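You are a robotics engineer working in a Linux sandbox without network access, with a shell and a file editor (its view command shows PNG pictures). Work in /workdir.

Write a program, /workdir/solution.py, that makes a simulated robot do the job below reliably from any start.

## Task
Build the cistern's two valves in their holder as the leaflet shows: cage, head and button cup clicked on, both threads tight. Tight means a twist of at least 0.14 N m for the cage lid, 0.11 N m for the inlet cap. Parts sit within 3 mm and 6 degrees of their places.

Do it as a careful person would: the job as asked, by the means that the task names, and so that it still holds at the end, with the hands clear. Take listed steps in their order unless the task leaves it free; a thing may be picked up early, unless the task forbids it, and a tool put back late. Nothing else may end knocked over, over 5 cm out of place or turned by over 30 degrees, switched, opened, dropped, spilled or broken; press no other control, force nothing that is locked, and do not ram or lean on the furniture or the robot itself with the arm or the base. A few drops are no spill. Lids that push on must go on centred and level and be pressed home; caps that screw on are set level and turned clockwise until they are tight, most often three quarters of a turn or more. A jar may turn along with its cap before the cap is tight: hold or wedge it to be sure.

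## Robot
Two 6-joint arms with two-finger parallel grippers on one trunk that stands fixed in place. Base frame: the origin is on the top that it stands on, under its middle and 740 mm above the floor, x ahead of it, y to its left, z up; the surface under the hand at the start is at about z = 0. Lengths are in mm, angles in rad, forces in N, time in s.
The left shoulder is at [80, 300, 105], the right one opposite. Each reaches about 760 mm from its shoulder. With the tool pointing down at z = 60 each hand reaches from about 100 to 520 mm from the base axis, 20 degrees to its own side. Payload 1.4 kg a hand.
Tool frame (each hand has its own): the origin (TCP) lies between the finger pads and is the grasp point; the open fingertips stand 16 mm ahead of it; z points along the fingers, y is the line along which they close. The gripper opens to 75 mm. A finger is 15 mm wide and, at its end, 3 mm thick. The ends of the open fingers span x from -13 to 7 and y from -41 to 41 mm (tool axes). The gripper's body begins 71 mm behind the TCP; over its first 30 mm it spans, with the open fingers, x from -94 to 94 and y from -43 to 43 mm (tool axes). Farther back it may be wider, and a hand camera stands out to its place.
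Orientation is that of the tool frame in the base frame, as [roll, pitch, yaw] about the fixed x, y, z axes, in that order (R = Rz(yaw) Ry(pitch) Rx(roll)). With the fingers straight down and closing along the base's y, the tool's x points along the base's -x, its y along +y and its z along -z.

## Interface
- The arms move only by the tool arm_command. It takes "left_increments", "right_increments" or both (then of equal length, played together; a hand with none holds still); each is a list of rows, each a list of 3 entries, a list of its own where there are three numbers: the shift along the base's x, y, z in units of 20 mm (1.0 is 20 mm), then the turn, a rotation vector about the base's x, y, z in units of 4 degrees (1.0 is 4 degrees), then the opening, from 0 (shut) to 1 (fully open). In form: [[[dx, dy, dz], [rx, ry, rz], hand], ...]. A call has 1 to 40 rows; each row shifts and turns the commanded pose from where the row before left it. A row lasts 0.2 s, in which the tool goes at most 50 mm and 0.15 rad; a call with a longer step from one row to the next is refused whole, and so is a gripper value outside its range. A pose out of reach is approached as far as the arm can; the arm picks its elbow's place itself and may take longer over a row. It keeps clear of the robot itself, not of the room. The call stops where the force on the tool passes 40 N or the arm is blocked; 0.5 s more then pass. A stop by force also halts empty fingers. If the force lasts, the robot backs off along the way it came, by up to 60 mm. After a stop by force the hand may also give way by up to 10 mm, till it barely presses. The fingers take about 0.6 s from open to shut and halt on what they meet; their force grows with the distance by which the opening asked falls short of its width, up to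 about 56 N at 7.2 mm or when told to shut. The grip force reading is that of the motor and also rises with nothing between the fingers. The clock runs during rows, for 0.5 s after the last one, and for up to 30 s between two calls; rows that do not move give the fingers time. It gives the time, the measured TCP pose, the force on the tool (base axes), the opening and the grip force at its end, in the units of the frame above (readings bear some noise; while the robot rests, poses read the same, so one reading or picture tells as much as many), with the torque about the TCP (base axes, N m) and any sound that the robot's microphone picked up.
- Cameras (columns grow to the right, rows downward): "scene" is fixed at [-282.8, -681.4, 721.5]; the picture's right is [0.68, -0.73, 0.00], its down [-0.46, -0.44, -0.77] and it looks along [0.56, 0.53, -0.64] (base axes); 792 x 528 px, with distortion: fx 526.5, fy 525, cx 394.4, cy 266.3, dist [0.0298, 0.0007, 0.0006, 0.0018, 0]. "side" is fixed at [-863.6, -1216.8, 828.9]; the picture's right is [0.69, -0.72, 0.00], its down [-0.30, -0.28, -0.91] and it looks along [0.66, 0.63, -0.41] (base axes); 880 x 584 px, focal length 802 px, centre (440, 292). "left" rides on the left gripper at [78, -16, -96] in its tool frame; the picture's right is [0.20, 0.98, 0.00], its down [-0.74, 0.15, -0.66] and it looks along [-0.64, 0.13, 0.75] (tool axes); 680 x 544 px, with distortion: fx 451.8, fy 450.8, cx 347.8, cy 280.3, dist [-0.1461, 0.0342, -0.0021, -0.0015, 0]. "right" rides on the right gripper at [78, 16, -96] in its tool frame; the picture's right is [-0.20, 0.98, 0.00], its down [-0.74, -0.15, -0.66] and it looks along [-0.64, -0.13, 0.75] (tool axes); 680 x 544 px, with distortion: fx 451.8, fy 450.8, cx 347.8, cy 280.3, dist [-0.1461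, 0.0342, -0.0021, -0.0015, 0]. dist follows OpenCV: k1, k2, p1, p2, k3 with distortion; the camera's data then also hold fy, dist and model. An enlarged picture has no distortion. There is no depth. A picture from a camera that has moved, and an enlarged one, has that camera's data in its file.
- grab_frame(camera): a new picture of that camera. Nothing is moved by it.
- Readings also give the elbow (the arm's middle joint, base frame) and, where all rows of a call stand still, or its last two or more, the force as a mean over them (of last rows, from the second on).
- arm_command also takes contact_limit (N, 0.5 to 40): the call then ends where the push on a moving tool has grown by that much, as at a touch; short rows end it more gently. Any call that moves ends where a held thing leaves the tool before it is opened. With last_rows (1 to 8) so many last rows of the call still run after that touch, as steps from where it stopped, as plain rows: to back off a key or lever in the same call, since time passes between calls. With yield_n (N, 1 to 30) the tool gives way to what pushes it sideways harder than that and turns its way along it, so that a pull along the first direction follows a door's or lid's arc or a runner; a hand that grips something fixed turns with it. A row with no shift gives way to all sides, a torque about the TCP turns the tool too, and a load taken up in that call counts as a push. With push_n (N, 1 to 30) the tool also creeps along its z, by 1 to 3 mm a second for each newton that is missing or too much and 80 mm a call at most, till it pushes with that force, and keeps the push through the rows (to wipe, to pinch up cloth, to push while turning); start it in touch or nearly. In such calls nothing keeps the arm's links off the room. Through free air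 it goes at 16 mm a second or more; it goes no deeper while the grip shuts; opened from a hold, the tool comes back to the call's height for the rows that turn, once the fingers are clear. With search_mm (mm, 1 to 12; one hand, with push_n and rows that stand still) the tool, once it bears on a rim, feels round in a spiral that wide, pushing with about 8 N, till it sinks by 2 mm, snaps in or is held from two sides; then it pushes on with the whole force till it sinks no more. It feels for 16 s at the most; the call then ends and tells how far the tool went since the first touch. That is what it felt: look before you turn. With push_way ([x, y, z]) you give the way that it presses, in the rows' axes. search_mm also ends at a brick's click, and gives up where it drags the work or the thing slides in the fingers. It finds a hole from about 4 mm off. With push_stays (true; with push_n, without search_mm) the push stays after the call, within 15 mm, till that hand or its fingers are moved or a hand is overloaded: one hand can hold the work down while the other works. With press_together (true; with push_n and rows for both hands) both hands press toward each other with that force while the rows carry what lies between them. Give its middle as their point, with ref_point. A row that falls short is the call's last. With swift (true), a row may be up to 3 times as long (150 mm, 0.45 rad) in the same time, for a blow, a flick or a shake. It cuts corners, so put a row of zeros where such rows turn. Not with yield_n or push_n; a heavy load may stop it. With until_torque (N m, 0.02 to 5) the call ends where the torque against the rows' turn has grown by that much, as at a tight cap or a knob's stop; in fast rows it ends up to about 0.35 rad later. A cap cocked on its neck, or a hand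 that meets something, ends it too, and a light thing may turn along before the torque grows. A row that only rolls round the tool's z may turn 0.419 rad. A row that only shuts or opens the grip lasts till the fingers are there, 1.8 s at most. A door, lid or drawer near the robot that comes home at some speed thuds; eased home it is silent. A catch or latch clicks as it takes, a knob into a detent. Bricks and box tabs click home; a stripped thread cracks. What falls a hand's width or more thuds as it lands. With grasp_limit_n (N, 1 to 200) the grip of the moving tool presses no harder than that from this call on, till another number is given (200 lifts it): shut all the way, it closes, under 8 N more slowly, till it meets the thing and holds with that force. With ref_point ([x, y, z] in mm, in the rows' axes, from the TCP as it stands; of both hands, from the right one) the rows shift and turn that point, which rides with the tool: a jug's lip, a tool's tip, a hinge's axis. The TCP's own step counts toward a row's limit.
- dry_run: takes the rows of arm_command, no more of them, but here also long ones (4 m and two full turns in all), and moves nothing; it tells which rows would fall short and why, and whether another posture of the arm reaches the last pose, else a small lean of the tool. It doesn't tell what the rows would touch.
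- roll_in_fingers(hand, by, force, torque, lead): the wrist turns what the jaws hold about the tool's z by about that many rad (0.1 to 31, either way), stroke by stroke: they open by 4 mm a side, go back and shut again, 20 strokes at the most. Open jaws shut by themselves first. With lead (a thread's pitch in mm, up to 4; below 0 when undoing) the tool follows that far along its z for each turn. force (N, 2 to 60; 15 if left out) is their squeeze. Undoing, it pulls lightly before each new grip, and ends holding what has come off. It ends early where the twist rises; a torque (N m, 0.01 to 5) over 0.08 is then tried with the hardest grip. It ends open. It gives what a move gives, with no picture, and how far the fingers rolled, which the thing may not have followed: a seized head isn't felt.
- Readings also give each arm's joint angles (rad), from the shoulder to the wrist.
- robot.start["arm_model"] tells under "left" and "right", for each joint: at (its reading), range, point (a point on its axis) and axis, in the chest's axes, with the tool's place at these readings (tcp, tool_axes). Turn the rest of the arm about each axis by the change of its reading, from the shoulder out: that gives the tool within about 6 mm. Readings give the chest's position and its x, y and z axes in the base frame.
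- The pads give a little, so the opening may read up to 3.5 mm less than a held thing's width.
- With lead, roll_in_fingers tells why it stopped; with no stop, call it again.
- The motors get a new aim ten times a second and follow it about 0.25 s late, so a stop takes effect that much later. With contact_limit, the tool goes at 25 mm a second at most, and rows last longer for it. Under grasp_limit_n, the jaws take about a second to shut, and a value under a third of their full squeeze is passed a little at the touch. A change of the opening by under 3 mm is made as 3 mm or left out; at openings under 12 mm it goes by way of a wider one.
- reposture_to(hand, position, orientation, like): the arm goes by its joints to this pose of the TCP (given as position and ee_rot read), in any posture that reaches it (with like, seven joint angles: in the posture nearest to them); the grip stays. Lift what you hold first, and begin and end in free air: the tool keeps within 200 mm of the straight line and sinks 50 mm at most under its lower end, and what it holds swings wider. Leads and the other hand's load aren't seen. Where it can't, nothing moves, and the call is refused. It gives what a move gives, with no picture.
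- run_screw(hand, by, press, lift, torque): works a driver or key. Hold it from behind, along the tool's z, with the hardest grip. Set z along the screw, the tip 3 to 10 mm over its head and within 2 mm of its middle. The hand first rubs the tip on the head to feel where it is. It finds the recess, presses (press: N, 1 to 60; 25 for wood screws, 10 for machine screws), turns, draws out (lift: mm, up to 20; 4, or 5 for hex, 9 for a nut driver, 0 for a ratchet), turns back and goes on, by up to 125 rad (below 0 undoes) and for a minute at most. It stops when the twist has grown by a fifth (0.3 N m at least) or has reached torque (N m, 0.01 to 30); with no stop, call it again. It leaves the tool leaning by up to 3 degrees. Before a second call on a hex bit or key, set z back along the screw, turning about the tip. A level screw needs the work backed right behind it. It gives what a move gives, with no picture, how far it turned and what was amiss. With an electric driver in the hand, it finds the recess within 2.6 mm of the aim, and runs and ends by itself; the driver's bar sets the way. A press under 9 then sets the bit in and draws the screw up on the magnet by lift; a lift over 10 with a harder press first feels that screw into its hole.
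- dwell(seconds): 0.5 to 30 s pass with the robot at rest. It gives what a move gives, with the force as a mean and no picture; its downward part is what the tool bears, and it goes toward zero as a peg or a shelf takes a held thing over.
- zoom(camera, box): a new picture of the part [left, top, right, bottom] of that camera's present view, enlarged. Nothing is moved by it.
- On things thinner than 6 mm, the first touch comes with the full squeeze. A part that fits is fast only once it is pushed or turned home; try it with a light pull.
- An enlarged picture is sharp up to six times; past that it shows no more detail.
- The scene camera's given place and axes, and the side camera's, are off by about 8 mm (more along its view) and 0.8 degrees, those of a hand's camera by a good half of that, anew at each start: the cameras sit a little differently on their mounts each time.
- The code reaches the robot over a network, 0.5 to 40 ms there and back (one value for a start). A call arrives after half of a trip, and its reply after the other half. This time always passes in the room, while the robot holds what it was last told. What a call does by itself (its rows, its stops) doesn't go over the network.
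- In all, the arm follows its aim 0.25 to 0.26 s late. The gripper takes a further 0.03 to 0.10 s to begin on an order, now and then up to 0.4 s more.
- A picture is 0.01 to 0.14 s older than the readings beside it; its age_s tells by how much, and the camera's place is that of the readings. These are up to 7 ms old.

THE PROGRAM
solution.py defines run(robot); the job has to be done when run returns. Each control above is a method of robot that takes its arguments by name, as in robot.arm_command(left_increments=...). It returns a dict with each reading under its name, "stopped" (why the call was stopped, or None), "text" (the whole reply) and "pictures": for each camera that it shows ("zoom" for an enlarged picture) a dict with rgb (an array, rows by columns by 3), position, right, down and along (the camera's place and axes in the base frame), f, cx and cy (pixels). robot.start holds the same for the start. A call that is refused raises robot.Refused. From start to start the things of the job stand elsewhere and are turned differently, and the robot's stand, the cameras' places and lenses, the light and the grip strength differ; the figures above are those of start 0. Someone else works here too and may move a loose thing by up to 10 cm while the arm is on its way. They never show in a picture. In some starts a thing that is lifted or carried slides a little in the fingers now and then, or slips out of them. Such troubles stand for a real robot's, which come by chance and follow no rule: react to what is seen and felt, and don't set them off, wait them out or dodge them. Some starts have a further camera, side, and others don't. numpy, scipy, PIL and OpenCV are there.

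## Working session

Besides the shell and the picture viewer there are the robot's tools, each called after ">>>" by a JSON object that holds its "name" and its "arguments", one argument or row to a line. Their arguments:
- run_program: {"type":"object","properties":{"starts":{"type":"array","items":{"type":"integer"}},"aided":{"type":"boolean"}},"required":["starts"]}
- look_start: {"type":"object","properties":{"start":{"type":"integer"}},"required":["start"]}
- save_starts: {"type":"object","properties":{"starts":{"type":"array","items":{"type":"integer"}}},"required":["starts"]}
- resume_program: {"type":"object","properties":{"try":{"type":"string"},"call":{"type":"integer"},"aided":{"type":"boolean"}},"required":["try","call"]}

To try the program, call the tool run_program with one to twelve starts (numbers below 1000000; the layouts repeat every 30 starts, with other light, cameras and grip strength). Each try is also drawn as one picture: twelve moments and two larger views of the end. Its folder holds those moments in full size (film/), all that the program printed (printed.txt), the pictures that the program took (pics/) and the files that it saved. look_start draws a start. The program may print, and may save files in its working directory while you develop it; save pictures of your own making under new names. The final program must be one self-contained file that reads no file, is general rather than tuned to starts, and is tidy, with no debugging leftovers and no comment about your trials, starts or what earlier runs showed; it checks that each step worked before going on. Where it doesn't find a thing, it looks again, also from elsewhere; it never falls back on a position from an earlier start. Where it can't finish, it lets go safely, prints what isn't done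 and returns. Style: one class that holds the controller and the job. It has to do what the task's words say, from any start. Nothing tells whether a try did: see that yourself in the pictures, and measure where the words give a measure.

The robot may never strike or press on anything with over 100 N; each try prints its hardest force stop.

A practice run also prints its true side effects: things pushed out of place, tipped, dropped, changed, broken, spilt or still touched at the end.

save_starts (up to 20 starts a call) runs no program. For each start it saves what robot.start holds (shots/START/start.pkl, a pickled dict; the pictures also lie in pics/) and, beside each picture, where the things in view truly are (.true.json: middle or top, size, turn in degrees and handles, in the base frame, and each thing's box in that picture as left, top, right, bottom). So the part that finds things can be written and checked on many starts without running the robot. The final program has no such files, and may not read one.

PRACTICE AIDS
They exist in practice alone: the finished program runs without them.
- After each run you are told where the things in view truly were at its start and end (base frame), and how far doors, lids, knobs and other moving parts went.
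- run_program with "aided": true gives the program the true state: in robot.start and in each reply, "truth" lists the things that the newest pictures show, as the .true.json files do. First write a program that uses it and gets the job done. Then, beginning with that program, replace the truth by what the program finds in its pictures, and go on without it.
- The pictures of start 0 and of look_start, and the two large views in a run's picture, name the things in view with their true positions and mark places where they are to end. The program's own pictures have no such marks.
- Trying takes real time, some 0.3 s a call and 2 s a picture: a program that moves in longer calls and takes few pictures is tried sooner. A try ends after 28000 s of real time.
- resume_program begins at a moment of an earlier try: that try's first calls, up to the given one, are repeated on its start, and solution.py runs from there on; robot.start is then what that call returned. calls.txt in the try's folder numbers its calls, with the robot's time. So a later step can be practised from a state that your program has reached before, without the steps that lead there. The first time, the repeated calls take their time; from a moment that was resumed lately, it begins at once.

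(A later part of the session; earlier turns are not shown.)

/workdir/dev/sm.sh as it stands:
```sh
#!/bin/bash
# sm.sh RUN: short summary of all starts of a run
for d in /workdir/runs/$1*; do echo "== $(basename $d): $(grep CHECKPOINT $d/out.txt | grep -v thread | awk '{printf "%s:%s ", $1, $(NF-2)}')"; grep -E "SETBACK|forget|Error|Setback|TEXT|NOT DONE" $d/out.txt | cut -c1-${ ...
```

>>> {"name": "run_program", "arguments": {
  "starts": [1,6,8,10,11,12,13,14,15,16,17,18]
}}

```text
start 1: the program ran to its end; ended at 1135 s after 845 calls; force stops 0; side effects: none; picture: runs/049_start1/film.png
truly, at the start (base frame, mm): large gasket middle [439.0, -8.0, 6.0], turned -25.0 degrees; valve seat middle [575.0, -87.0, 77.0], turned 14.0 degrees; flush seal middle [185.0, -280.0, 8.0], turned 12.0 degrees; lift tube middle [160.0, 65.0, 43.0], turned 37.0 degrees; flush float middle [233.0, -199.0, 18.0], turned 161.0 degrees; full flush ring middle [486.0, -188.0, 11.0], turned -62.0 degrees; half flush stud middle [74.0, -108.0, 16.0], turned 153.0 degrees; small gasket middle [216.0, -353.0, 5.0], turned 52.0 degrees; inlet riser middle [475.0, -504.0, 16.0], turned -174.0 degrees; height ring middle [242.0, -640.0, 7.0], turned -179.0 degrees; inlet float middle [286.0, -279.0, 24.0], turned 101.0 degrees; inlet diaphragm middle [467.0, -756.0, 14.0], turned 159.0 degrees; valve cage middle [204.0, -94.0, 28.0], turned 176.0 degrees; cage lid middle [431.0, 186.0, 14.0], turned 175.0 degrees; button cup middle [327.0, -44.0, 14.0], turned -118.0 degrees; inlet head middle [331.0, -564.0, 19.0], turned -142.0 degrees
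truly, at the end (base frame, mm): large gasket middle [389.0, -255.0, 46.0], turned -82.0 degrees; valve seat middle [390.0, -255.0, 95.0], turned -2.0 degrees; flush seal middle [389.0, -255.0, 77.0], turned 148.0 degrees; lift tube middle [390.0, -255.0, 128.0], turned -39.0 degrees; flush float middle [390.0, -254.0, 107.0], turned 105.0 degrees; full flush ring middle [390.0, -254.0, 209.0], turned -47.0 degrees; half flush stud middle [391.0, -254.0, 214.0], turned 121.0 degrees; small gasket middle [390.0, -391.0, 45.0], turned 15.0 degrees; inlet riser middle [390.0, -390.0, 114.0], turned 177.0 degrees; height ring middle [390.0, -390.0, 112.0], turned -91.0 degrees; inlet float middle [390.0, -391.0, 143.0], turned 36.0 degrees; inlet diaphragm middle [390.0, -390.0, 232.0], turned 152.0 degrees; valve cage middle [390.0, -255.0, 119.0], turned 135.0 degrees; cage lid middle [390.0, -255.0, 181.0], turned -171.0 degrees; button cup middle [390.0, -255.0, 197.0], turned -73.0 degrees; inlet head middle [390.0, -390.0, 211.0], turned -170.0 degrees

start 6: the program ran to its end; ended at 539 s after 427 calls; force stops 0; side effects: none; picture: runs/049_start6/film.png
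truly, at the start (base frame, mm): large gasket middle [330.0, 480.0, 6.0], turned 112.0 degrees; valve seat middle [534.0, 245.0, 77.0], turned 81.0 degrees; flush seal middle [130.0, 218.0, 8.0], turned -158.0 degrees; lift tube middle [671.0, 151.0, 43.0], turned 159.0 degrees; flush float middle [410.0, 228.0, 18.0], turned 144.0 degrees; full flush ring middle [362.0, 301.0, 11.0], turned -142.0 degrees; half flush stud middle [241.0, 379.0, 16.0], turned 28.0 degrees; small gasket middle [311.0, 245.0, 5.0], turned 3.0 degrees; inlet riser middle [131.0, 1.0, 16.0], turned -130.0 degrees; height ring middle [292.0, 114.0, 7.0], turned 110.0 degrees; inlet float middle [469.0, -13.0, 24.0], turned 138.0 degrees; inlet diaphragm middle [396.0, -129.0, 14.0], turned -73.0 degrees; valve cage middle [825.0, 255.0, 28.0], turned -28.0 degrees; cage lid middle [631.0, 353.0, 14.0], turned -67.0 degrees; button cup middle [710.0, 421.0, 14.0], turned 80.0 degrees; inlet head middle [245.0, -254.0, 19.0], turned 57.0 degrees
truly, at the end (base frame, mm): large gasket middle [449.0, 110.0, 46.0], turned 84.0 degrees; valve seat middle [449.0, 110.0, 95.0], turned 46.0 degrees; flush seal middle [449.0, 109.0, 168.0], turned -160.0 degrees; lift tube middle [671.0, 151.0, 43.0], turned 159.0 degrees; flush float middle [410.0, 228.0, 18.0], turned 144.0 degrees; full flush ring middle [362.0, 301.0, 11.0], turned -142.0 degrees; half flush stud middle [241.0, 379.0, 16.0], turned 28.0 degrees; small gasket middle [353.0, 14.0, 45.0], turned -40.0 degrees; inlet riser middle [353.0, 14.0, 114.0], turned 133.0 degrees; height ring middle [353.0, 14.0, 112.0], turned 131.0 degrees; inlet float middle [469.0, -13.0, 24.0], turned 138.0 degrees; inlet diaphragm middle [396.0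, -129.0, 14.0], turned -73.0 degrees; valve cage middle [825.0, 255.0, 28.0], turned -28.0 degrees; cage lid middle [631.0, 353.0, 14.0], turned -67.0 degrees; button cup middle [710.0, 421.0, 14.0], turned 80.0 degrees; inlet head middle [245.0, -254.0, 19.0], turned 57.0 degrees
Stopped: the flush seal could not be built in. Not done: flush seal, lift tube, inlet float, flush float, inlet head, valve cage, inlet diaphragm, inlet cap, cage lid, button cup, full flush ring, half flush stud

start 8: the program ran to its end; ended at 1072 s after 813 calls; force stops 0; side effects: none; picture: runs/049_start8/film.png
truly, at the start (base frame, mm): large gasket middle [72.0, 116.0, 6.0], turned 91.0 degrees; valve seat middle [380.0, 146.0, 77.0], turned -8.0 degrees; flush seal middle [276.0, -197.0, 8.0], turned -103.0 degrees; lift tube middle [266.0, -90.0, 43.0], turned 165.0 degrees; flush float middle [136.0, -87.0, 18.0], turned 169.0 degrees; full flush ring middle [230.0, 97.0, 11.0], turned -141.0 degrees; half flush stud middle [296.0, 145.0, 16.0], turned 152.0 degrees; small gasket middle [257.0, -340.0, 5.0], turned 24.0 degrees; inlet riser middle [424.0, -533.0, 16.0], turned 88.0 degrees; height ring middle [495.0, -255.0, 7.0], turned -133.0 degrees; inlet float middle [173.0, -293.0, 24.0], turned -136.0 degrees; inlet diaphragm middle [256.0, -446.0, 14.0], turned 83.0 degrees; valve cage middle [557.0, 86.0, 28.0], turned 111.0 degrees; cage lid middle [323.0, 51.0, 14.0], turned -116.0 degrees; button cup middle [204.0, -175.0, 14.0], turned 102.0 degrees; inlet head middle [221.0, -504.0, 19.0], turned -167.0 degrees
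truly, at the end (base frame, mm): large gasket middle [390.0, -154.0, 46.0], turned 1.0 degrees; valve seat middle [390.0, -155.0, 95.0], turned -2.0 degrees; flush seal middle [390.0, -154.0, 77.0], turned -111.0 degrees; flush float middle [390.0, -155.0, 107.0], turned 56.0 degrees; full flush ring middle [389.0, -155.0, 209.0], turned -159.0 degrees; half flush stud middle [390.0, -156.0, 214.0], turned 134.0 degrees; small gasket middle [390.0, -290.0, 45.0], turned 28.0 degrees; inlet riser middle [390.0, -290.0, 114.0], turned 87.0 degrees; height ring middle [390.0, -289.0, 112.0], turned 144.0 degrees; inlet float middle [391.0, -290.0, 143.0], turned 78.0 degrees; inlet diaphragm middle [390.0, -290.0, 232.0], turned 161.0 degrees; valve cage middle [390.0, -155.0, 119.0], turned 175.0 degrees; cage lid middle [390.0, -155.0, 181.0], turned -107.0 degrees; button cup middle [390.0, -155.0, 197.0], turned 144.0 degrees; inlet head middle [390.0, -290.0, 211.0], turned -102.0 degrees; inlet cap middle [390.0, -290.0, 234.0], turned 174.0 degrees

start 10: the program ran to its end; ended at 1075 s after 888 calls; force stops 0; side effects: none; picture: runs/049_start10/film.png
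truly, at the start (base frame, mm): large gasket middle [147.0, 129.0, 6.0], turned 34.0 degrees; valve seat middle [482.0, 266.0, 77.0], turned 121.0 degrees; flush seal middle [302.0, 327.0, 8.0], turned 100.0 degrees; lift tube middle [287.0, 263.0, 43.0], turned 11.0 degrees; flush float middle [301.0, 188.0, 18.0], turned 120.0 degrees; full flush ring middle [118.0, 455.0, 11.0], turned 59.0 degrees; half flush stud middle [208.0, 323.0, 16.0], turned 50.0 degrees; small gasket middle [541.0, -228.0, 5.0], turned 130.0 degrees; inlet riser middle [386.0, -314.0, 16.0], turned 15.0 degrees; height ring middle [253.0, -169.0, 7.0], turned -162.0 degrees; inlet float middle [257.0, -76.0, 24.0], turned -84.0 degrees; inlet diaphragm middle [197.0, -187.0, 14.0], turned -120.0 degrees; valve cage middle [439.0, 384.0, 60.0], turned -104.0 degrees; cage lid middle [489.0, 476.0, 14.0], turned 167.0 degrees; button cup middle [301.0, 483.0, 14.0], turned 52.0 degrees; inlet head middle [476.0, -14.0, 19.0], turned -73.0 degrees
truly, at the end (base frame, mm): large gasket middle [390.0, 145.0, 46.0], turned 143.0 degrees; valve seat middle [390.0, 145.0, 95.0], turned 88.0 degrees; flush seal middle [389.0, 145.0, 77.0], turned 63.0 degrees; lift tube middle [390.0, 146.0, 128.0], turned -53.0 degrees; flush float middle [390.0, 146.0, 107.0], turned 90.0 degrees; full flush ring middle [390.0, 145.0, 209.0], turned -97.0 degrees; half flush stud middle [391.0, 145.0, 214.0], turned 23.0 degrees; small gasket middle [390.0, 10.0, 45.0], turned -152.0 degrees; inlet riser middle [390.0, 10.0, 114.0], turned 177.0 degrees; height ring middle [390.0, 10.0, 112.0], turned -141.0 degrees; inlet float middle [389.0, 10.0, 143.0], turned -35.0 degrees; valve cage middle [390.0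, 145.0, 119.0], turned -168.0 degrees; cage lid middle [390.0, 145.0, 181.0], turned 176.0 degrees; button cup middle [390.0, 145.0, 197.0], turned 46.0 degrees; inlet head middle [390.0, 10.0, 211.0], turned -154.0 degrees; inlet cap middle [390.0, 10.0, 234.0], turned 153.0 degrees

start 11: the program ran to its end; ended at 185 s after 136 calls; force stops 0; side effects: none; picture: runs/049_start11/film.png
truly, at the start (base frame, mm): large gasket middle [152.0, -218.0, 6.0], turned 173.0 degrees; valve seat middle [194.0, -42.0, 77.0], turned -107.0 degrees; flush seal middle [298.0, 52.0, 8.0], turned -84.0 degrees; lift tube middle [160.0, -119.0, 43.0], turned 67.0 degrees; flush float middle [269.0, -124.0, 18.0], turned -81.0 degrees; full flush ring middle [378.0, 186.0, 11.0], turned -66.0 degrees; half flush stud middle [576.0, 56.0, 16.0], turned -1.0 degrees; small gasket middle [380.0, -601.0, 5.0], turned 47.0 degrees; inlet riser middle [189.0, -455.0, 16.0], turned -106.0 degrees; height ring middle [260.0, -386.0, 7.0], turned 0.0 degrees; inlet float middle [482.0, -338.0, 24.0], turned -51.0 degrees; inlet diaphragm middle [179.0, -323.0, 14.0], turned 121.0 degrees; valve cage middle [481.0, 96.0, 28.0], turned -171.0 degrees; cage lid middle [308.0, 270.0, 14.0], turned -173.0 degrees; button cup middle [139.0, 99.0, 14.0], turned 168.0 degrees; inlet head middle [505.0, -536.0, 19.0], turned -14.0 degrees
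truly, at the end (base frame, mm): large gasket middle [389.0, -154.0, 47.0], turned -159.0 degrees; valve seat middle [194.0, -42.0, 77.0], turned -107.0 degrees; flush seal middle [298.0, 52.0, 8.0], turned -84.0 degrees; lift tube middle [160.0, -119.0, 43.0], turned 67.0 degrees; flush float middle [269.0, -124.0, 18.0], turned -81.0 degrees; full flush ring middle [378.0, 186.0, 11.0], turned -66.0 degrees; half flush stud middle [576.0, 56.0, 16.0], turned -1.0 degrees; small gasket middle [391.0, -290.0, 46.0], turned 106.0 degrees; inlet riser middle [497.0, -101.0, 16.0], turned -4.0 degrees; height ring middle [260.0, -386.0, 7.0], turned 0.0 degrees; inlet float middle [482.0, -338.0, 24.0], turned -51.0 degrees; inlet diaphragm middle [179.0, -323.0, 14.0], turned 121.0 degrees; valve cage middle [481.0, 96.0, 28.0], turned -171.0 degrees; cage lid middle [308.0, 270.0, 14.0], turned -173.0 degrees; button cup middle [139.0, 99.0, 14.0], turned 168.0 degrees; inlet head middle [505.0, -536.0, 19.0], turned -14.0 degrees
Stopped: the inlet riser could not be built in. Not done: inlet riser, valve seat, height ring, flush seal, lift tube, inlet float, flush float, inlet head, valve cage, inlet diaphragm, inlet cap, cage lid, button cup, full flush ring, half flush stud

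start 12: the program ran to its end; ended at 1083 s after 871 calls; force stops 0; side effects: none; picture: runs/049_start12/film.png
truly, at the start (base frame, mm): large gasket middle [265.0, -97.0, 6.0], turned 161.0 degrees; valve seat middle [491.0, 40.0, 77.0], turned 14.0 degrees; flush seal middle [254.0, -9.0, 8.0], turned -26.0 degrees; lift tube middle [473.0, -87.0, 43.0], turned 17.0 degrees; flush float middle [159.0, -137.0, 18.0], turned -95.0 degrees; full flush ring middle [250.0, 69.0, 11.0], turned -163.0 degrees; half flush stud middle [119.0, 158.0, 16.0], turned 35.0 degrees; small gasket middle [177.0, 10.0, 5.0], turned -21.0 degrees; inlet riser middle [319.0, -483.0, 16.0], turned -10.0 degrees; height ring middle [137.0, -521.0, 7.0], turned 61.0 degrees; inlet float middle [173.0, -431.0, 24.0], turned -62.0 degrees; inlet diaphragm middle [412.0, -556.0, 14.0], turned 57.0 degrees; valve cage middle [336.0, 195.0, 28.0], turned -78.0 degrees; cage lid middle [525.0, 139.0, 14.0], turned 79.0 degrees; button cup middle [328.0, 32.0, 14.0], turned 76.0 degrees; inlet head middle [241.0, -243.0, 19.0], turned -111.0 degrees
truly, at the end (base frame, mm): large gasket middle [390.0, -155.0, 46.0], turned 176.0 degrees; valve seat middle [390.0, -155.0, 95.0], turned -1.0 degrees; flush seal middle [390.0, -156.0, 77.0], turned -60.0 degrees; lift tube middle [390.0, -156.0, 128.0], turned 31.0 degrees; flush float middle [391.0, -157.0, 107.0], turned -53.0 degrees; full flush ring middle [390.0, -155.0, 209.0], turned 113.0 degrees; half flush stud middle [390.0, -156.0, 214.0], turned -49.0 degrees; small gasket middle [390.0, -290.0, 45.0], turned -98.0 degrees; inlet riser middle [390.0, -290.0, 114.0], turned 87.0 degrees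; height ring middle [389.0, -290.0, 112.0], turned -150.0 degrees; inlet float middle [389.0, -290.0, 143.0], turned -47.0 degrees; inlet diaphragm middle [390.0, -290.0, 232.0], turned -56.0 degrees; valve cage middle [390.0, -155.0, 119.0], turned 133.0 degrees; cage lid middle [390.0, -155.0, 181.0], turned 106.0 degrees; button cup middle [390.0, -155.0, 197.0], turned 36.0 degrees; inlet head middle [390.0, -290.0, 211.0], turned 165.0 degrees

start 13: the program ran to its end; ended at 1119 s after 911 calls; force stops 0; side effects: none; picture: runs/049_start13/film.png
truly, at the start (base frame, mm): large gasket middle [236.0, -257.0, 6.0], turned 22.0 degrees; valve seat middle [104.0, 53.0, 77.0], turned -75.0 degrees; flush seal middle [221.0, -139.0, 8.0], turned -19.0 degrees; lift tube middle [235.0, -4.0, 43.0], turned -112.0 degrees; flush float middle [171.0, 232.0, 18.0], turned -178.0 degrees; full flush ring middle [388.0, 352.0, 11.0], turned -171.0 degrees; half flush stud middle [250.0, 231.0, 16.0], turned 35.0 degrees; small gasket middle [101.0, -85.0, 5.0], turned -120.0 degrees; inlet riser middle [423.0, -161.0, 16.0], turned 174.0 degrees; height ring middle [170.0, -56.0, 7.0], turned -167.0 degrees; inlet float middle [380.0, -493.0, 24.0], turned -129.0 degrees; inlet diaphragm middle [203.0, -348.0, 14.0], turned 107.0 degrees; valve cage middle [458.0, 182.0, 60.0], turned -68.0 degrees; cage lid middle [437.0, 8.0, 14.0], turned -91.0 degrees; button cup middle [86.0, 140.0, 14.0], turned -10.0 degrees; inlet head middle [263.0, -554.0, 19.0], turned -81.0 degrees
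truly, at the end (base frame, mm): large gasket middle [340.0, -55.0, 46.0], turned 16.0 degrees; valve seat middle [340.0, -55.0, 95.0], turned 179.0 degrees; flush seal middle [339.0, -55.0, 77.0], turned -10.0 degrees; lift tube middle [341.0, -55.0, 128.0], turned -105.0 degrees; flush float middle [341.0, -56.0, 107.0], turned 100.0 degrees; full flush ring middle [340.0, -55.0, 209.0], turned 178.0 degrees; half flush stud middle [341.0, -55.0, 214.0], turned -21.0 degrees; small gasket middle [341.0, -190.0, 45.0], turned -60.0 degrees; inlet riser middle [340.0, -190.0, 114.0], turned -3.0 degrees; height ring middle [340.0, -190.0, 112.0], turned 115.0 degrees; inlet float middle [341.0, -190.0, 143.0], turned -43.0 degrees; inlet diaphragm middle [340.0, -191.0, 232.0], turned 57.0 degrees; valve cage middle [340.0, -55.0, 119.0], turned -121.0 degrees; cage lid middle [340.0, -55.0, 181.0], turned -44.0 degrees; button cup middle [340.0, -55.0, 197.0], turned -125.0 degrees; inlet head middle [340.0, -190.0, 211.0], turned 41.0 degrees

start 14: the program ran to its end; ended at 1073 s after 779 calls; force stops 0; side effects: none; picture: runs/049_start14/film.png
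truly, at the start (base frame, mm): large gasket middle [548.0, -14.0, 6.0], turned -39.0 degrees; valve seat middle [481.0, -241.0, 77.0], turned 93.0 degrees; flush seal middle [267.0, -328.0, 8.0], turned -52.0 degrees; lift tube middle [281.0, -184.0, 43.0], turned 0.0 degrees; flush float middle [359.0, 27.0, 18.0], turned 92.0 degrees; full flush ring middle [194.0, 8.0, 11.0], turned 152.0 degrees; half flush stud middle [511.0, -147.0, 16.0], turned -84.0 degrees; small gasket middle [143.0, -385.0, 5.0], turned -35.0 degrees; inlet riser middle [289.0, -485.0, 16.0], turned 28.0 degrees; height ring middle [104.0, -453.0, 7.0], turned -130.0 degrees; inlet float middle [108.0, -620.0, 24.0], turned -3.0 degrees; inlet diaphragm middle [456.0, -619.0, 14.0], turned 41.0 degrees; valve cage middle [375.0, 183.0, 28.0], turned 80.0 degrees; cage lid middle [201.0, -169.0, 14.0], turned -13.0 degrees; button cup middle [170.0, -267.0, 14.0], turned -139.0 degrees; inlet head middle [267.0, -256.0, 19.0], turned -13.0 degrees
truly, at the end (base frame, mm): large gasket middle [390.0, -255.0, 46.0], turned -108.0 degrees; valve seat middle [390.0, -255.0, 95.0], turned 88.0 degrees; flush seal middle [390.0, -255.0, 77.0], turned -54.0 degrees; lift tube middle [390.0, -256.0, 128.0], turned 11.0 degrees; flush float middle [390.0, -256.0, 107.0], turned 13.0 degrees; full flush ring middle [194.0, 8.0, 11.0], turned 152.0 degrees; half flush stud middle [511.0, -147.0, 16.0], turned -84.0 degrees; small gasket middle [390.0, -390.0, 45.0], turned 77.0 degrees; inlet riser middle [390.0, -390.0, 114.0], turned 86.0 degrees; height ring middle [390.0, -390.0, 112.0], turned 17.0 degrees; inlet float middle [389.0, -390.0, 143.0], turned 29.0 degrees; inlet diaphragm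 middle [389.0, -390.0, 232.0], turned -65.0 degrees; valve cage middle [390.0, -255.0, 119.0], turned 42.0 degrees; cage lid middle [390.0, -255.0, 181.0], turned 43.0 degrees; button cup middle [170.0, -267.0, 14.0], turned -139.0 degrees; inlet head middle [390.0, -390.0, 211.0], turned 121.0 degrees
IndexError('index 0 is out of bounds for axis 0 with size 0')

start 15: the program ran to its end; ended at 519 s after 374 calls; force stops 0; side effects: none; picture: runs/049_start15/film.png
truly, at the start (base frame, mm): large gasket middle [211.0, -236.0, 6.0], turned 123.0 degrees; valve seat middle [295.0, 66.0, 77.0], turned -155.0 degrees; flush seal middle [332.0, -568.0, 8.0], turned 155.0 degrees; lift tube middle [474.0, -14.0, 43.0], turned 93.0 degrees; flush float middle [153.0, 19.0, 18.0], turned -89.0 degrees; full flush ring middle [260.0, -32.0, 11.0], turned -22.0 degrees; half flush stud middle [486.0, -153.0, 16.0], turned 15.0 degrees; small gasket middle [150.0, -148.0, 5.0], turned 29.0 degrees; inlet riser middle [253.0, -590.0, 16.0], turned 174.0 degrees; height ring middle [54.0, -558.0, 7.0], turned 133.0 degrees; inlet float middle [476.0, -311.0, 24.0], turned 1.0 degrees; inlet diaphragm middle [317.0, -305.0, 14.0], turned -83.0 degrees; valve cage middle [411.0, 194.0, 28.0], turned 5.0 degrees; cage lid middle [494.0, 109.0, 14.0], turned -170.0 degrees; button cup middle [40.0, -108.0, 14.0], turned 101.0 degrees; inlet head middle [120.0, -437.0, 19.0], turned 109.0 degrees
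truly, at the end (base frame, mm): large gasket middle [390.0, -255.0, 46.0], turned 176.0 degrees; valve seat middle [315.0, -290.0, 38.0], turned -175.0 degrees; flush seal middle [352.0, -225.0, 60.0], turned -124.0 degrees; lift tube middle [474.0, -14.0, 43.0], turned 93.0 degrees; flush float middle [153.0, 19.0, 18.0], turned -89.0 degrees; full flush ring middle [260.0, -32.0, 11.0], turned -22.0 degrees; half flush stud middle [486.0, -153.0, 16.0], turned 15.0 degrees; small gasket middle [390.0, -390.0, 45.0], turned -77.0 degrees; inlet riser middle [390.0, -390.0, 114.0], turned 2.0 degrees; height ring middle [389.0, -390.0, 112.0], turned -90.0 degrees; inlet float middle [476.0, -311.0, 24.0], turned 1.0 degrees; inlet diaphragm middle [319.0, -300.0, 14.0], turned -92.0 degrees; valve cage middle [411.0, 194.0, 28.0], turned 5.0 degrees; cage lid middle [494.0, 109.0, 14.0], turned -170.0 degrees; button cup middle [40.0, -108.0, 14.0], turned 101.0 degrees; inlet head middle [120.0, -437.0, 19.0], turned 109.0 degrees
KeyError('flush seal')

start 16: the program ran to its end; ended at 954 s after 763 calls; force stops 0; side effects: none; picture: runs/049_start16/film.png
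truly, at the start (base frame, mm): large gasket middle [207.0, 215.0, 6.0], turned -117.0 degrees; valve seat middle [501.0, 463.0, 77.0], turned -102.0 degrees; flush seal middle [299.0, -99.0, 8.0], turned 42.0 degrees; lift tube middle [498.0, 128.0, 43.0], turned 44.0 degrees; flush float middle [182.0, 331.0, 18.0], turned -87.0 degrees; full flush ring middle [407.0, 670.0, 11.0], turned 46.0 degrees; half flush stud middle [530.0, 595.0, 16.0], turned -69.0 degrees; small gasket middle [286.0, 136.0, 5.0], turned -153.0 degrees; inlet riser middle [150.0, -106.0, 16.0], turned -100.0 degrees; height ring middle [373.0, -231.0, 7.0], turned 82.0 degrees; inlet float middle [137.0, 124.0, 24.0], turned -89.0 degrees; inlet diaphragm middle [487.0, -44.0, 14.0], turned 176.0 degrees; valve cage middle [352.0, 510.0, 28.0], turned -149.0 degrees; cage lid middle [120.0, 479.0, 14.0], turned 58.0 degrees; button cup middle [338.0, 388.0, 14.0], turned -15.0 degrees; inlet head middle [502.0, 56.0, 19.0], turned 2.0 degrees
truly, at the end (base frame, mm): large gasket middle [390.0, 245.0, 46.0], turned -39.0 degrees; valve seat middle [390.0, 245.0, 95.0], turned -91.0 degrees; flush seal middle [390.0, 245.0, 77.0], turned 107.0 degrees; lift tube middle [390.0, 245.0, 128.0], turned 108.0 degrees; flush float middle [390.0, 244.0, 107.0], turned -159.0 degrees; full flush ring middle [390.0, 245.0, 209.0], turned -13.0 degrees; half flush stud middle [390.0, 245.0, 214.0], turned -96.0 degrees; small gasket middle [390.0, 110.0, 45.0], turned -156.0 degrees; inlet riser middle [390.0, 110.0, 114.0], turned 177.0 degrees; height ring middle [390.0, 110.0, 112.0], turned 89.0 degrees; inlet float middle [391.0, 110.0, 143.0], turned -3.0 degrees; inlet diaphragm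 middle [390.0, 110.0, 232.0], turned 105.0 degrees; valve cage middle [390.0, 245.0, 119.0], turned 113.0 degrees; cage lid middle [390.0, 245.0, 181.0], turned 64.0 degrees; button cup middle [390.0, 245.0, 197.0], turned 2.0 degrees; inlet head middle [390.0, 110.0, 211.0], turned 6.0 degrees

start 17: the program ran to its end; ended at 938 s after 560 calls; force stops 0; side effects: none; picture: runs/049_start17/film.png
truly, at the start (base frame, mm): large gasket middle [309.0, 146.0, 6.0], turned 163.0 degrees; valve seat middle [251.0, -29.0, 77.0], turned 99.0 degrees; flush seal middle [503.0, -177.0, 8.0], turned 105.0 degrees; lift tube middle [132.0, 215.0, 43.0], turned -93.0 degrees; flush float middle [259.0, -104.0, 18.0], turned -97.0 degrees; full flush ring middle [387.0, 264.0, 11.0], turned -125.0 degrees; half flush stud middle [377.0, 359.0, 16.0], turned 112.0 degrees; small gasket middle [510.0, -19.0, 5.0], turned -124.0 degrees; inlet riser middle [369.0, -536.0, 16.0], turned 78.0 degrees; height ring middle [500.0, -255.0, 7.0], turned 69.0 degrees; inlet float middle [290.0, -309.0, 24.0], turned -145.0 degrees; inlet diaphragm middle [173.0, -86.0, 14.0], turned 140.0 degrees; valve cage middle [502.0, 215.0, 28.0], turned 89.0 degrees; cage lid middle [278.0, 336.0, 14.0], turned -170.0 degrees; button cup middle [157.0, 297.0, 14.0], turned -23.0 degrees; inlet head middle [175.0, -199.0, 19.0], turned -180.0 degrees
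truly, at the end (base frame, mm): large gasket middle [390.0, -55.0, 46.0], turned 147.0 degrees; valve seat middle [410.0, 32.0, 57.0], turned -139.0 degrees; flush seal middle [430.0, 105.0, 37.0], turned -52.0 degrees; lift tube middle [132.0, 215.0, 43.0], turned -93.0 degrees; flush float middle [259.0, -104.0, 18.0], turned -97.0 degrees; full flush ring middle [387.0, 264.0, 11.0], turned -125.0 degrees; half flush stud middle [377.0, 359.0, 16.0], turned 112.0 degrees; small gasket middle [390.0, -190.0, 45.0], turned -126.0 degrees; inlet riser middle [389.0, -190.0, 114.0], turned 91.0 degrees; height ring middle [389.0, -190.0, 112.0], turned 15.0 degrees; inlet float middle [290.0, -309.0, 24.0], turned -145.0 degrees; inlet diaphragm middle [173.0, -86.0, 14.0], turned 140.0 degrees; valve cage middle [502.0, 215.0, 28.0], turned 89.0 degrees; cage lid middle [278.0, 336.0, 14.0], turned -170.0 degrees; button cup middle [157.0, 297.0, 14.0], turned -23.0 degrees; inlet head middle [175.0, -199.0, 19.0], turned -180.0 degrees
Stopped: the flush seal could not be built in. Not done: flush seal, lift tube, inlet float, flush float, inlet head, valve cage, inlet diaphragm, inlet cap, cage lid, button cup, full flush ring, half flush stud

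start 18: the program ran to its end; ended at 943 s after 783 calls; force stops 0; side effects: cv cage is still touched; picture: runs/049_start18/film.png
truly, at the start (base frame, mm): large gasket middle [258.0, -71.0, 6.0], turned 53.0 degrees; valve seat middle [336.0, 341.0, 83.0], turned -83.0 degrees; flush seal middle [477.0, 155.0, 8.0], turned 141.0 degrees; lift tube middle [282.0, 36.0, 43.0], turned 139.0 degrees; flush float middle [160.0, 507.0, 18.0], turned -104.0 degrees; full flush ring middle [631.0, 360.0, 11.0], turned 140.0 degrees; half flush stud middle [285.0, 408.0, 16.0], turned -99.0 degrees; small gasket middle [146.0, 100.0, 5.0], turned -138.0 degrees; inlet riser middle [465.0, -296.0, 16.0], turned 167.0 degrees; height ring middle [494.0, 10.0, 7.0], turned -20.0 degrees; inlet float middle [144.0, -4.0, 24.0], turned 36.0 degrees; inlet diaphragm middle [92.0, -92.0, 14.0], turned -53.0 degrees; valve cage middle [380.0, 580.0, 28.0], turned 122.0 degrees; cage lid middle [165.0, 184.0, 14.0], turned 20.0 degrees; button cup middle [216.0, 393.0, 14.0], turned -50.0 degrees; inlet head middle [276.0, -190.0, 19.0], turned 166.0 degrees
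truly, at the end (base frame, mm): large gasket middle [390.0, 145.0, 46.0], turned 140.0 degrees; valve seat middle [390.0, 145.0, 95.0], turned -92.0 degrees; flush seal middle [390.0, 146.0, 77.0], turned 176.0 degrees; lift tube middle [390.0, 145.0, 128.0], turned -159.0 degrees; flush float middle [391.0, 146.0, 107.0], turned -162.0 degrees; full flush ring middle [631.0, 360.0, 11.0], turned 140.0 degrees; half flush stud middle [285.0, 408.0, 16.0], turned -99.0 degrees; small gasket middle [390.0, 10.0, 45.0], turned 141.0 degrees; inlet riser middle [390.0, 10.0, 114.0], turned 177.0 degrees; height ring middle [390.0, 10.0, 112.0], turned -73.0 degrees; inlet float middle [390.0, 10.0, 143.0], turned -59.0 degrees; inlet diaphragm middle [390.0, 9.0, 232.0], turned 6.0 degrees; valve cage middle [390.0, 145.0, 119.0], turned -30.0 degrees; cage lid middle [390.0, 145.0, 183.0], turned -62.0 degrees; button cup middle [216.0, 393.0, 14.0], turned -50.0 degrees; inlet head middle [390.0, 10.0, 211.0], turned 120.0 degrees
Stopped: the cage lid could not be built in. Not done: cage lid, button cup, full flush ring, half flush stud
```

```bash
cd /workdir; dev/sm.sh 049 150 10
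```

```text
== 049_start1: 24:survey 55:gasket 86:gasket 176:riser 223:seat 256:ring 332:seal 369:tube 405:float 434:float 466:head 516:cage 545:diaphragm 639:cap 742:lid 786:cup 813:ring 843:stud 
58 forget small gasket True
58 SETBACK small gasket it does not look as expected
117 SETBACK inlet riser it is no longer where it was
120 SETBACK inlet riser it is no longer where it was
167 SETBACK inlet riser the place is out of reach
460 TEXT heard: snap
510 TEXT heard: snap
780 TEXT heard: snap
== 049_start10: 23:survey 52:gasket 92:gasket 154:riser 193:seat 236:ring 329:seal 367:tube 406:float 437:float 484:head 531:cage 576:diaphragm 683:cap 780:lid 811:cup 842:ring 886:stud 
289 SETBACK flush seal it is not right down
319 TEXT left hand out of reach, approached as far as the arm can: row 5 (row 5: the arm would meet the other arm; short by 3.0 mm and 0.0 rad)
320 SETBACK flush seal the arm cannot get there
478 TEXT heard: snap
525 TEXT heard: snap
805 TEXT heard: snap
== 049_start11: 22:survey 63:gasket 90:gasket 
114 SETBACK inlet riser the place is out of reach
115 SETBACK inlet riser the place is out of reach
116 SETBACK inlet riser the place is out of reach
117 SETBACK inlet riser the place is out of reach
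118 SETBACK inlet riser the place is out of reach
119 SETBACK inlet riser the place is out of reach
120 SETBACK inlet riser the place is out of reach
121 SETBACK inlet riser the place is out of reach
122 SETBACK inlet riser the place is out of reach
123 SETBACK inlet riser the place is out of reach
== 049_start12: 38:survey 65:gasket 96:gasket 186:riser 233:seat 267:ring 311:seal 346:tube 386:float 431:float 472:head 516:cage 546:diaphragm 672:cap 774:lid 806:cup 838:ring 869:stud 
129 SETBACK inlet riser it is not right down
466 TEXT heard: snap
510 TEXT heard: snap
800 TEXT heard: snap
== 049_start13: 26:survey 64:gasket 103:gasket 224:riser 269:seat 306:ring 362:seal 392:tube 432:float 472:float 511:head 560:cage 589:diaphragm 688:cap 793:lid 836:cup 874:ring 909:stud 
217 TEXT stopped in row 3 (left hand): the arm was blocked; the commanded pose is now the measured one
505 TEXT heard: snap
554 TEXT heard: snap
830 TEXT heard: snap
== 049_start14: 18:survey 49:gasket 81:gasket 115:riser 156:seat 190:ring 239:seal 277:tube 311:float 343:float 380:head 447:cage 479:diaphragm 615:cap 712:lid 
162 forget height ring False
162 SETBACK height ring it is no longer where it was
374 TEXT heard: snap
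441 TEXT heard: snap
719 forget button cup True
719 SETBACK button cup it does not look as expected
730 forget button cup True
730 SETBACK button cup it does not look as expected
758 SETBACK button cup it is nowhere to be seen
765 forget button cup True
== 049_start15: 58:survey 86:gasket 113:gasket 150:riser 197:seat 232:ring 
280 SETBACK flush seal it is not right down
328 TEXT right hand out of reach, approached as far as the arm can: row 1 (row 1: the arm can't take that pose from this posture; short by 0.0 mm and 
329 SETBACK flush seal the arm cannot get there
340 forget flush seal True
340 SETBACK flush seal no hand can take it
348 forget inlet diaphragm False
368 SETBACK flush seal it is nowhere to be seen
KeyError: 'flush seal'
== 049_start16: 14:survey 43:gasket 71:gasket 122:riser 160:seat 195:ring 249:seal 277:tube 313:float 353:float 388:head 444:cage 482:diaphragm 587:cap 681:lid 712:cup 736:ring 761:stud 
20 forget large gasket False
20 SETBACK large gasket it is no longer where it was
382 TEXT heard: snap
390 forget valve cage True
390 SETBACK valve cage it does not look as expected
438 TEXT heard: snap
706 TEXT heard: snap
== 049_start17: 24:survey 51:gasket 79:gasket 129:riser 182:seat 211:ring 
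232 TEXT stopped in row 2 (right hand): the held thing left the tool; the commanded pose is now the measured one
233 SETBACK flush seal stopped in row 2 (right hand): the held thing left the tool; the commanded pose is now the measured one
267 SETBACK flush seal the place is out of reach
272 TEXT heard: thud
304 SETBACK flush seal it is nowhere to be seen
341 SETBACK flush seal it is nowhere to be seen
378 SETBACK flush seal it is nowhere to be seen
414 SETBACK flush seal it is nowhere to be seen
450 SETBACK flush seal it is nowhere to be seen
486 SETBACK flush seal it is nowhere to be seen
== 049_start18: 24:survey 49:gasket 84:gasket 151:riser 195:seat 232:ring 326:seal 356:tube 402:float 444:float 488:head 544:cage 573:diaphragm 691:cap 
86 forget inlet riser True
86 SETBACK inlet riser it does not look as expected
289 SETBACK flush seal it is not right down
482 TEXT heard: snap
493 forget valve cage True
493 SETBACK valve cage it does not look as expected
538 TEXT heard: snap
781 SETBACK cage lid the place is out of reach
783 SETBACK cage lid the place is out of reach
783 SETBACK cage lid the place is out of reach
== 049_start6: 33:survey 70:gasket 96:gasket 170:riser 217:seat 250:ring 
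96 forget inlet riser True
96 SETBACK inlet riser no hand can take it
257 TEXT right hand out of reach, approached as far as the arm can: row 4 (row 4: the arm would meet the robot's body; short by 9.0 mm and 0.0 rad)
258 SETBACK flush seal the arm cannot get there
332 SETBACK flush seal it is not right down
334 forget flush seal True
334 SETBACK flush seal it does not look as expected
342 SETBACK flush seal it is not right down
344 forget flush seal True
344 SETBACK flush seal it does not look as expected
== 049_start8: 20:survey 46:gasket 69:gasket 143:riser 201:seat 230:ring 284:seal 312:tube 364:float 396:float 435:head 504:cage 533:diaphragm 622:cap 714:lid 750:cup 782:ring 811:stud 
429 TEXT heard: snap
498 TEXT heard: snap
744 TEXT heard: snap
```

```bash
cd /workdir/runs; echo 11; sed -n '/CHECKPOINT small gasket/,$p' 049_start11/out.txt | cut -c1-170 | head -20; echo 18; sed -n '/CHECKPOINT thread cage/,$p' 049_start18/out.txt | cut -c1-200 | head -20; echo 14;  sed -n '/CHECKPOINT cage lid/,$p' 049_start14/out.txt | cut -c1-200 | head -40
```

```text
11
90 CHECKPOINT small gasket t122 c27
91 DRY right hand would fall short: row 9 (row 9: the arm would meet the robot's body; short by 74.0 mm and 0.0 rad; 
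92 DRY right hand would fall short: row 9 (row 9: the arm would meet the robot's body; short by 29.0 mm and 0.0 rad; 
93 plan inlet riser cost 6.9 right h70 t-60 open 50 rest None
101 gripped 24.80 26.20 34.90
103  held r 0.84 dg 0.2d 0.6 
106  held r 0.78 lz 0.81 dg 6.8d 0.4 off 1.0d 0.1 -3.5 52.9
111  held r 0.75 lz 0.76 dg 0.9d 0.9 off 0.7d -2.0 -2.5 34.8
114  held r 0.74 lz 0.78 dg 1.1d 0.6 off 0.3d -1.3 -1.0 35.1
114 SETBACK inlet riser the place is out of reach
115 SETBACK inlet riser the place is out of reach
116 SETBACK inlet riser the place is out of reach
117 SETBACK inlet riser the place is out of reach
118 SETBACK inlet riser the place is out of reach
119 SETBACK inlet riser the place is out of reach
120 SETBACK inlet riser the place is out of reach
121 SETBACK inlet riser the place is out of reach
122 SETBACK inlet riser the place is out of reach
123 SETBACK inlet riser the place is out of reach
123 NOT DONE the inlet riser could not be built in
18
733 CHECKPOINT thread cage lid t869 c114
781 SETBACK cage lid the place is out of reach
783 SETBACK cage lid the place is out of reach
783 SETBACK cage lid the place is out of reach
783 SETBACK cage lid the place is out of reach
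783 SETBACK cage lid the place is out of reach
783 SETBACK cage lid the place is out of reach
783 SETBACK cage lid the place is out of reach
783 SETBACK cage lid the place is out of reach
783 SETBACK cage lid the place is out of reach
783 SETBACK cage lid the place is out of reach
783 NOT DONE the cage lid could not be built in
14
712 CHECKPOINT cage lid t912 c110
714 plan button cup cost 4.1 left h19 t45 open 74 rest (array([330.,  20.]), array([0., 0., 1.]))
719 forget button cup True
719 SETBACK button cup it does not look as expected
725 plan button cup cost 4.2 left h19 t45 open 74 rest (array([330.,  20.]), array([0., 0., 1.]))
730 forget button cup True
730 SETBACK button cup it does not look as expected
758 SETBACK button cup it is nowhere to be seen
760 plan button cup cost 2.6 right h19 t75 open 74 rest None
765 forget button cup True
765 SETBACK button cup it does not look as expected
767 plan button cup cost 3.2 right h19 t90 open 74 rest None
769 forget button cup True
769 SETBACK button cup it does not look as expected
771 plan button cup cost 5.2 right h19 t90 open 63 rest None
773 forget button cup True
773 SETBACK button cup it does not look as expected
775 plan button cup cost 5.0 right h19 t90 open 74 rest None
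777 forget button cup True
777 SETBACK button cup it does not look as expected
779 ^^^^^^^^^^^^^^^^^^^^
  File "solution.py", line 1357, in proposals
    score = rank_poses(view, name, poses, match) if len(poses) else np.zeros(1)
            ~~~~~~~~~~^^^^^^^^^^^^^^^^^^^^^^^^^^
  File "solution.py", line 691, in rank_poses
    templates = np.float32([template(name, key // 100 * 30, key % 100 * 8 + 4) for key in keys])
                            ~~~~~~~~^^^^^^^^^^^^^^^^^^^^^^^^^^^^^^^^^^^^^^^^^^
  File "solution.py", line 433, in template
    return np.array([p[np.linspace(0, len(p) - 1, 32).astype(int)] for p in (inside, outside)]).reshape(-1, 3)
                     ~^^^^^^^^^^^^^^^^^^^^^^^^^^^^^^^^^^^^^^^^^^^^
IndexError: index 0 is out of bounds for axis 0 with size 0
```

```bash
cd /workdir/runs; for s in 15 17 6; do echo "=== $s"; sed -n '/CHECKPOINT height ring/,$p' 049_start$s/out.txt | cut -c1-150 | head -62; done
```

```text
=== 15
232 CHECKPOINT height ring t322 c45
232 plan flush seal cost 2.3 right h12 t45 open 43 rest None
242 gripped 15.60 18.60 10.30
244  held r 0.83 dg 0.4d 0.2 
247  held r 0.87 lz 0.82 dg 0.2d 1.0 off 0.4d -2.5 0.5 129.5
252  held r 0.86 lz 0.77 dg 0.1d 0.1 off 0.3d -0.4 0.1 106.5
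254   start 2 [-0.5 -0.  99.4] 15.60
255   start 5 [-1.3  0.1 98.2] 16.70
256   start 8 [-3.6 -0.5 92.1] 18.00
257   start 10 [-4.4 -0.8 91.1] 18.00
258   start 12 [-4.6 -1.1 90.7] 18.00
259   start 14 [-4.9 -1.2 90.4] 18.00
260   start 16 [-5.1 -1.1 90.1] 18.00
261   start 18 [-5.8 -0.5 89.1] 18.00
262   start 20 [-5.9 -0.4 85.8] 18.00
266   lower 6 [-4.1 -1.7 93.3] 22.40
267   lower 10 [-5.  -2.  92.5] 22.40
268   lower 14 [-7.1 -2.8 91.6] 22.40
269   lower 18 [-6.9 -1.7 88.4] 22.40
270   lower 16.41 [-5.9 -2.1 87.5] 22.40
271   lower 20.41 [-7.4 -1.2 86.2] 22.40
272   lower 24.41 [-8.  -1.1 84.7] 22.10
273   lower 23.65 [-7.5 -0.8 84.6] 22.10
274   lower 27.65 [-8.3 -0.7 84. ] 22.10
275   lower 31.65 [-8.9 -1.1 83.3] 22.10
276 down 95.21 0.00
280 check 0.23 0.44
280 askew 0.85 0.82
280   off deg[ 22.5 -26.7   0. ] mm[ 0.1 -0.  96.2]
280 SETBACK flush seal it is not right down
280 plan flush seal cost 2.5 right h12 t55 open 43 rest None
288 gripped 18.40 18.60 9.40
290  held r 0.85 dg 0.1d 0.9 
293  held r 0.88 lz 0.83 dg 0.2d 0.1 off 0.7d -0.7 -1.4 129.5
301  held r 0.81 lz 0.81 dg 3.3d 0.9 off 1.9d 9.6 9.3 123.6
309  held r 0.68 lz 0.80 dg 2.5d 1.3 off 2.7d 8.2 8.4 122.6
317  held r 0.81 lz 0.86 dg 26.1d 5.4 off 26.5d -4.9 -4.9 105.2
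319   start 2 [ -2.1  -2.5 105. ] 18.00
320   start 5 [ -1.4  -1.8 104.8] 18.00
321   start 8 [ -0.8  -1.2 103.9] 18.00
322   start 10 [  0.   -0.3 102.7] 18.00
323   start 12 [  0.6   1.1 101.4] 18.00
324   start 14 [ 2.5  3.6 98.7] 18.00
325   start 16 [ 3.2  4.1 94.8] 18.00
326   start 18 [-6.6 27.7 25.2] 18.00
328 TEXT right hand out of reach, approached as far as the arm can: row 1 (row 1: the arm can't take that pose from this posture; short by 0.0 mm and 
329 SETBACK flush seal the arm cannot get there
338 check 0.17 0.10
338 askew 0.23 0.13
340 forget flush seal True
340 SETBACK flush seal no hand can take it
348 forget inlet diaphragm False
368 SETBACK flush seal it is nowhere to be seen
374 ),b.build()))
                                                   ~~~~~~~^^
  File "solution.py", line 2286, in build
    self.build_in(name)
    ~~~~~~~~~~~~~^^^^^^
  File "solution.py", line 2358, in build_in
    if name not in s.built: super().build_in(name); s.checkpoint(name)
                            ~~~~~~~~~~~~~~~~^^^^^^
  File "solution.py", line 2245, in build_in
=== 17
211 CHECKPOINT height ring t247 c39
211 plan flush seal cost 3.1 right h12 t45 open 43 rest None
217 gripped 14.00 18.60 12.60
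219  held r 0.83 dg 0.5d 0.4 
225  held r 0.86 lz 0.79 dg 0.5d 2.3 off 0.8d -2.4 0.1 130.6
230  held r 0.87 lz 0.84 dg 0.6d 0.1 off 0.9d -0.5 0.1 106.3
232 TEXT stopped in row 2 (right hand): the held thing left the tool; the commanded pose is now the measured one
233 SETBACK flush seal stopped in row 2 (right hand): the held thing left the tool; the commanded pose is now the measured one
236  held r 0.80 dg 3.6d 7.8 
239  held r 0.83 lz 0.85 dg 1.0d 0.6 off 1.5d -0.2 0.3 125.0
247  held r 0.47 lz 0.22 dg 0.0d 0.0 off 2.2d 5.2 -0.6 113.2
255  held r 0.56 lz 0.17 dg 7.8d 9.1 off 10.0d 0.1 3.5 118.1
263  held r 0.46 lz 0.25 dg 0.0d 0.0 off 4.2d 12.0 -0.5 116.9
265   start 2 [ -7.   13.8 115.3] 17.80
266 down 117.01 0.00
267 SETBACK flush seal the place is out of reach
272 TEXT heard: thud
276 check 0.10 0.14
276 askew 0.17 0.15
304 SETBACK flush seal it is nowhere to be seen
312 check 0.15 0.16
312 askew 0.10 0.15
341 SETBACK flush seal it is nowhere to be seen
349 check 0.11 0.22
349 askew 0.08 0.21
378 SETBACK flush seal it is nowhere to be seen
386 check 0.15 0.25
386 askew 0.10 0.29
414 SETBACK flush seal it is nowhere to be seen
422 check 0.16 0.16
422 askew 0.12 0.40
450 SETBACK flush seal it is nowhere to be seen
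458 check 0.17 0.19
458 askew 0.11 0.17
486 SETBACK flush seal it is nowhere to be seen
494 check 0.12 0.23
494 askew 0.12 0.20
522 SETBACK flush seal it is nowhere to be seen
530 check 0.28 0.18
530 askew 0.49 0.21
558 SETBACK flush seal it is nowhere to be seen
558 NOT DONE the flush seal could not be built in
=== 6
250 CHECKPOINT height ring t325 c52
251 DRY right hand would fall short: row 9 (row 9: the arm would meet the other arm; short by 41.0 mm and 0.0 rad; no 
251 plan flush seal cost 6.4 right h12 t25 open 43 rest (array([170., -40.]), array([0., 0., 1.]))
257 TEXT right hand out of reach, approached as far as the arm can: row 4 (row 4: the arm would meet the robot's body; short by 9.0 mm and 0.0 rad)
258 SETBACK flush seal the arm cannot get there
259 plan flush seal cost 6.4 right h12 t45 open 43 rest (array([230., 100.]), array([0., 0., 1.]))
269 gripped 14.00 18.60 9.20
271  held r 0.83 dg 0.3d 0.1 
276  held r 0.81 dg 0.2d 0.1 
283 DRY left hand would fall short: (row 6: the arm would meet the other arm; short by 11.0 mm and 0.279 rad; another 
283 plan flush seal cost 3.2 left h12 t45 open 43 rest None
292 gripped 12.40 18.60 11.60
294  held l 0.81 dg 0.5d 0.3 
297  held l 0.79 rz 0.78 dg 0.2d 0.5 off 0.1d -0.3 1.2 129.4
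305  held l 0.82 rz 0.78 dg 0.3d 0.5 off 0.3d 0.0 -0.7 108.6
307   start 2 [  2.7  -1.1 106.2] 17.20
308   start 5 [  1.1  -0.6 105.6] 17.20
309   start 8 [-3.7  1.5 98.6] 17.00
310   start 10 [-3.3 -0.2 97.1] 17.00
311   start 12 [-3.3  0.7 95.9] 17.00
312   start 14 [-3.8  0.2 95.5] 17.00
313   start 16 [-4.5  0.4 94.9] 17.00
314   start 18 [-5.5  0.3 92.7] 17.00
315   start 20 [-6.   0.7 92.2] 17.00
319   lower 6 [-1.9  3.  99. ] 22.80
320   lower 10 [-2.9  2.7 98.5] 22.80
321   lower 14 [-4.1  3.4 97.2] 22.80
322   lower 18 [-4.9  3.4 96.5] 22.80
323   lower 22 [-5.8  3.8 90.4] 22.80
324   lower 18.94 [-5.3  3.9 89. ] 22.50
325   lower 22.94 [-5.8  4.2 88.7] 22.50
326   lower 26.94 [-5.7  4.6 88.2] 22.50
327   lower 30.94 [-6.4  4.8 87.2] 22.50
328 down 99.32 0.00
332 check 0.34 0.53
332   off deg[ 5.1  3.1 -0. ] mm[-0.6  1.5 92.4]
332 SETBACK flush seal it is not right down
332 plan flush seal cost 2.7 left h12 t55 open 43 rest None
334 forget flush seal True
334 SETBACK flush seal it does not look as expected
342 check 0.28 0.53
342   off deg[3.5 3.5 0. ] mm[-0.3  0.9 93.5]
342 SETBACK flush seal it is not right down
342 plan flush seal cost 3.2 left h12 t55 open 43 rest None
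344 forget flush seal True
344 SETBACK flush seal it does not look as expected
352 check 0.34 0.49
352 askew 0.85 0.86
352   off deg[11.  12.1 -0. ] mm[-0.5  0.6 94.2]
352 SETBACK flush seal it is not right down
352 plan flush seal cost 4.0 left h12 t55 open 43 rest None
358 gripped 18.20 18.60 11.10
359   start 2 [-0.3  0.9 94.2] 18.20
360   start 5 [ 1.7  1.2 93.2] 18.20
361   start 8 [ 1.6  0.8 92.5] 18.20
362   start 10 [ 0.8  1.8 91.4] 18.20
363   start 12 [ 0.8  1.6 90.5] 18.20
364   start 14 [ 0.5  1.  88.9] 18.20
365   start 16 [ 0.4  0.5 85.8] 18.20
366   start 18 [-0.3  0.6 85. ] 18.20
367   start 20 [-0.6  1.1 84.7] 18.20
371   lower 6 [ 2.7 -0.2 90.6] 22.10
```

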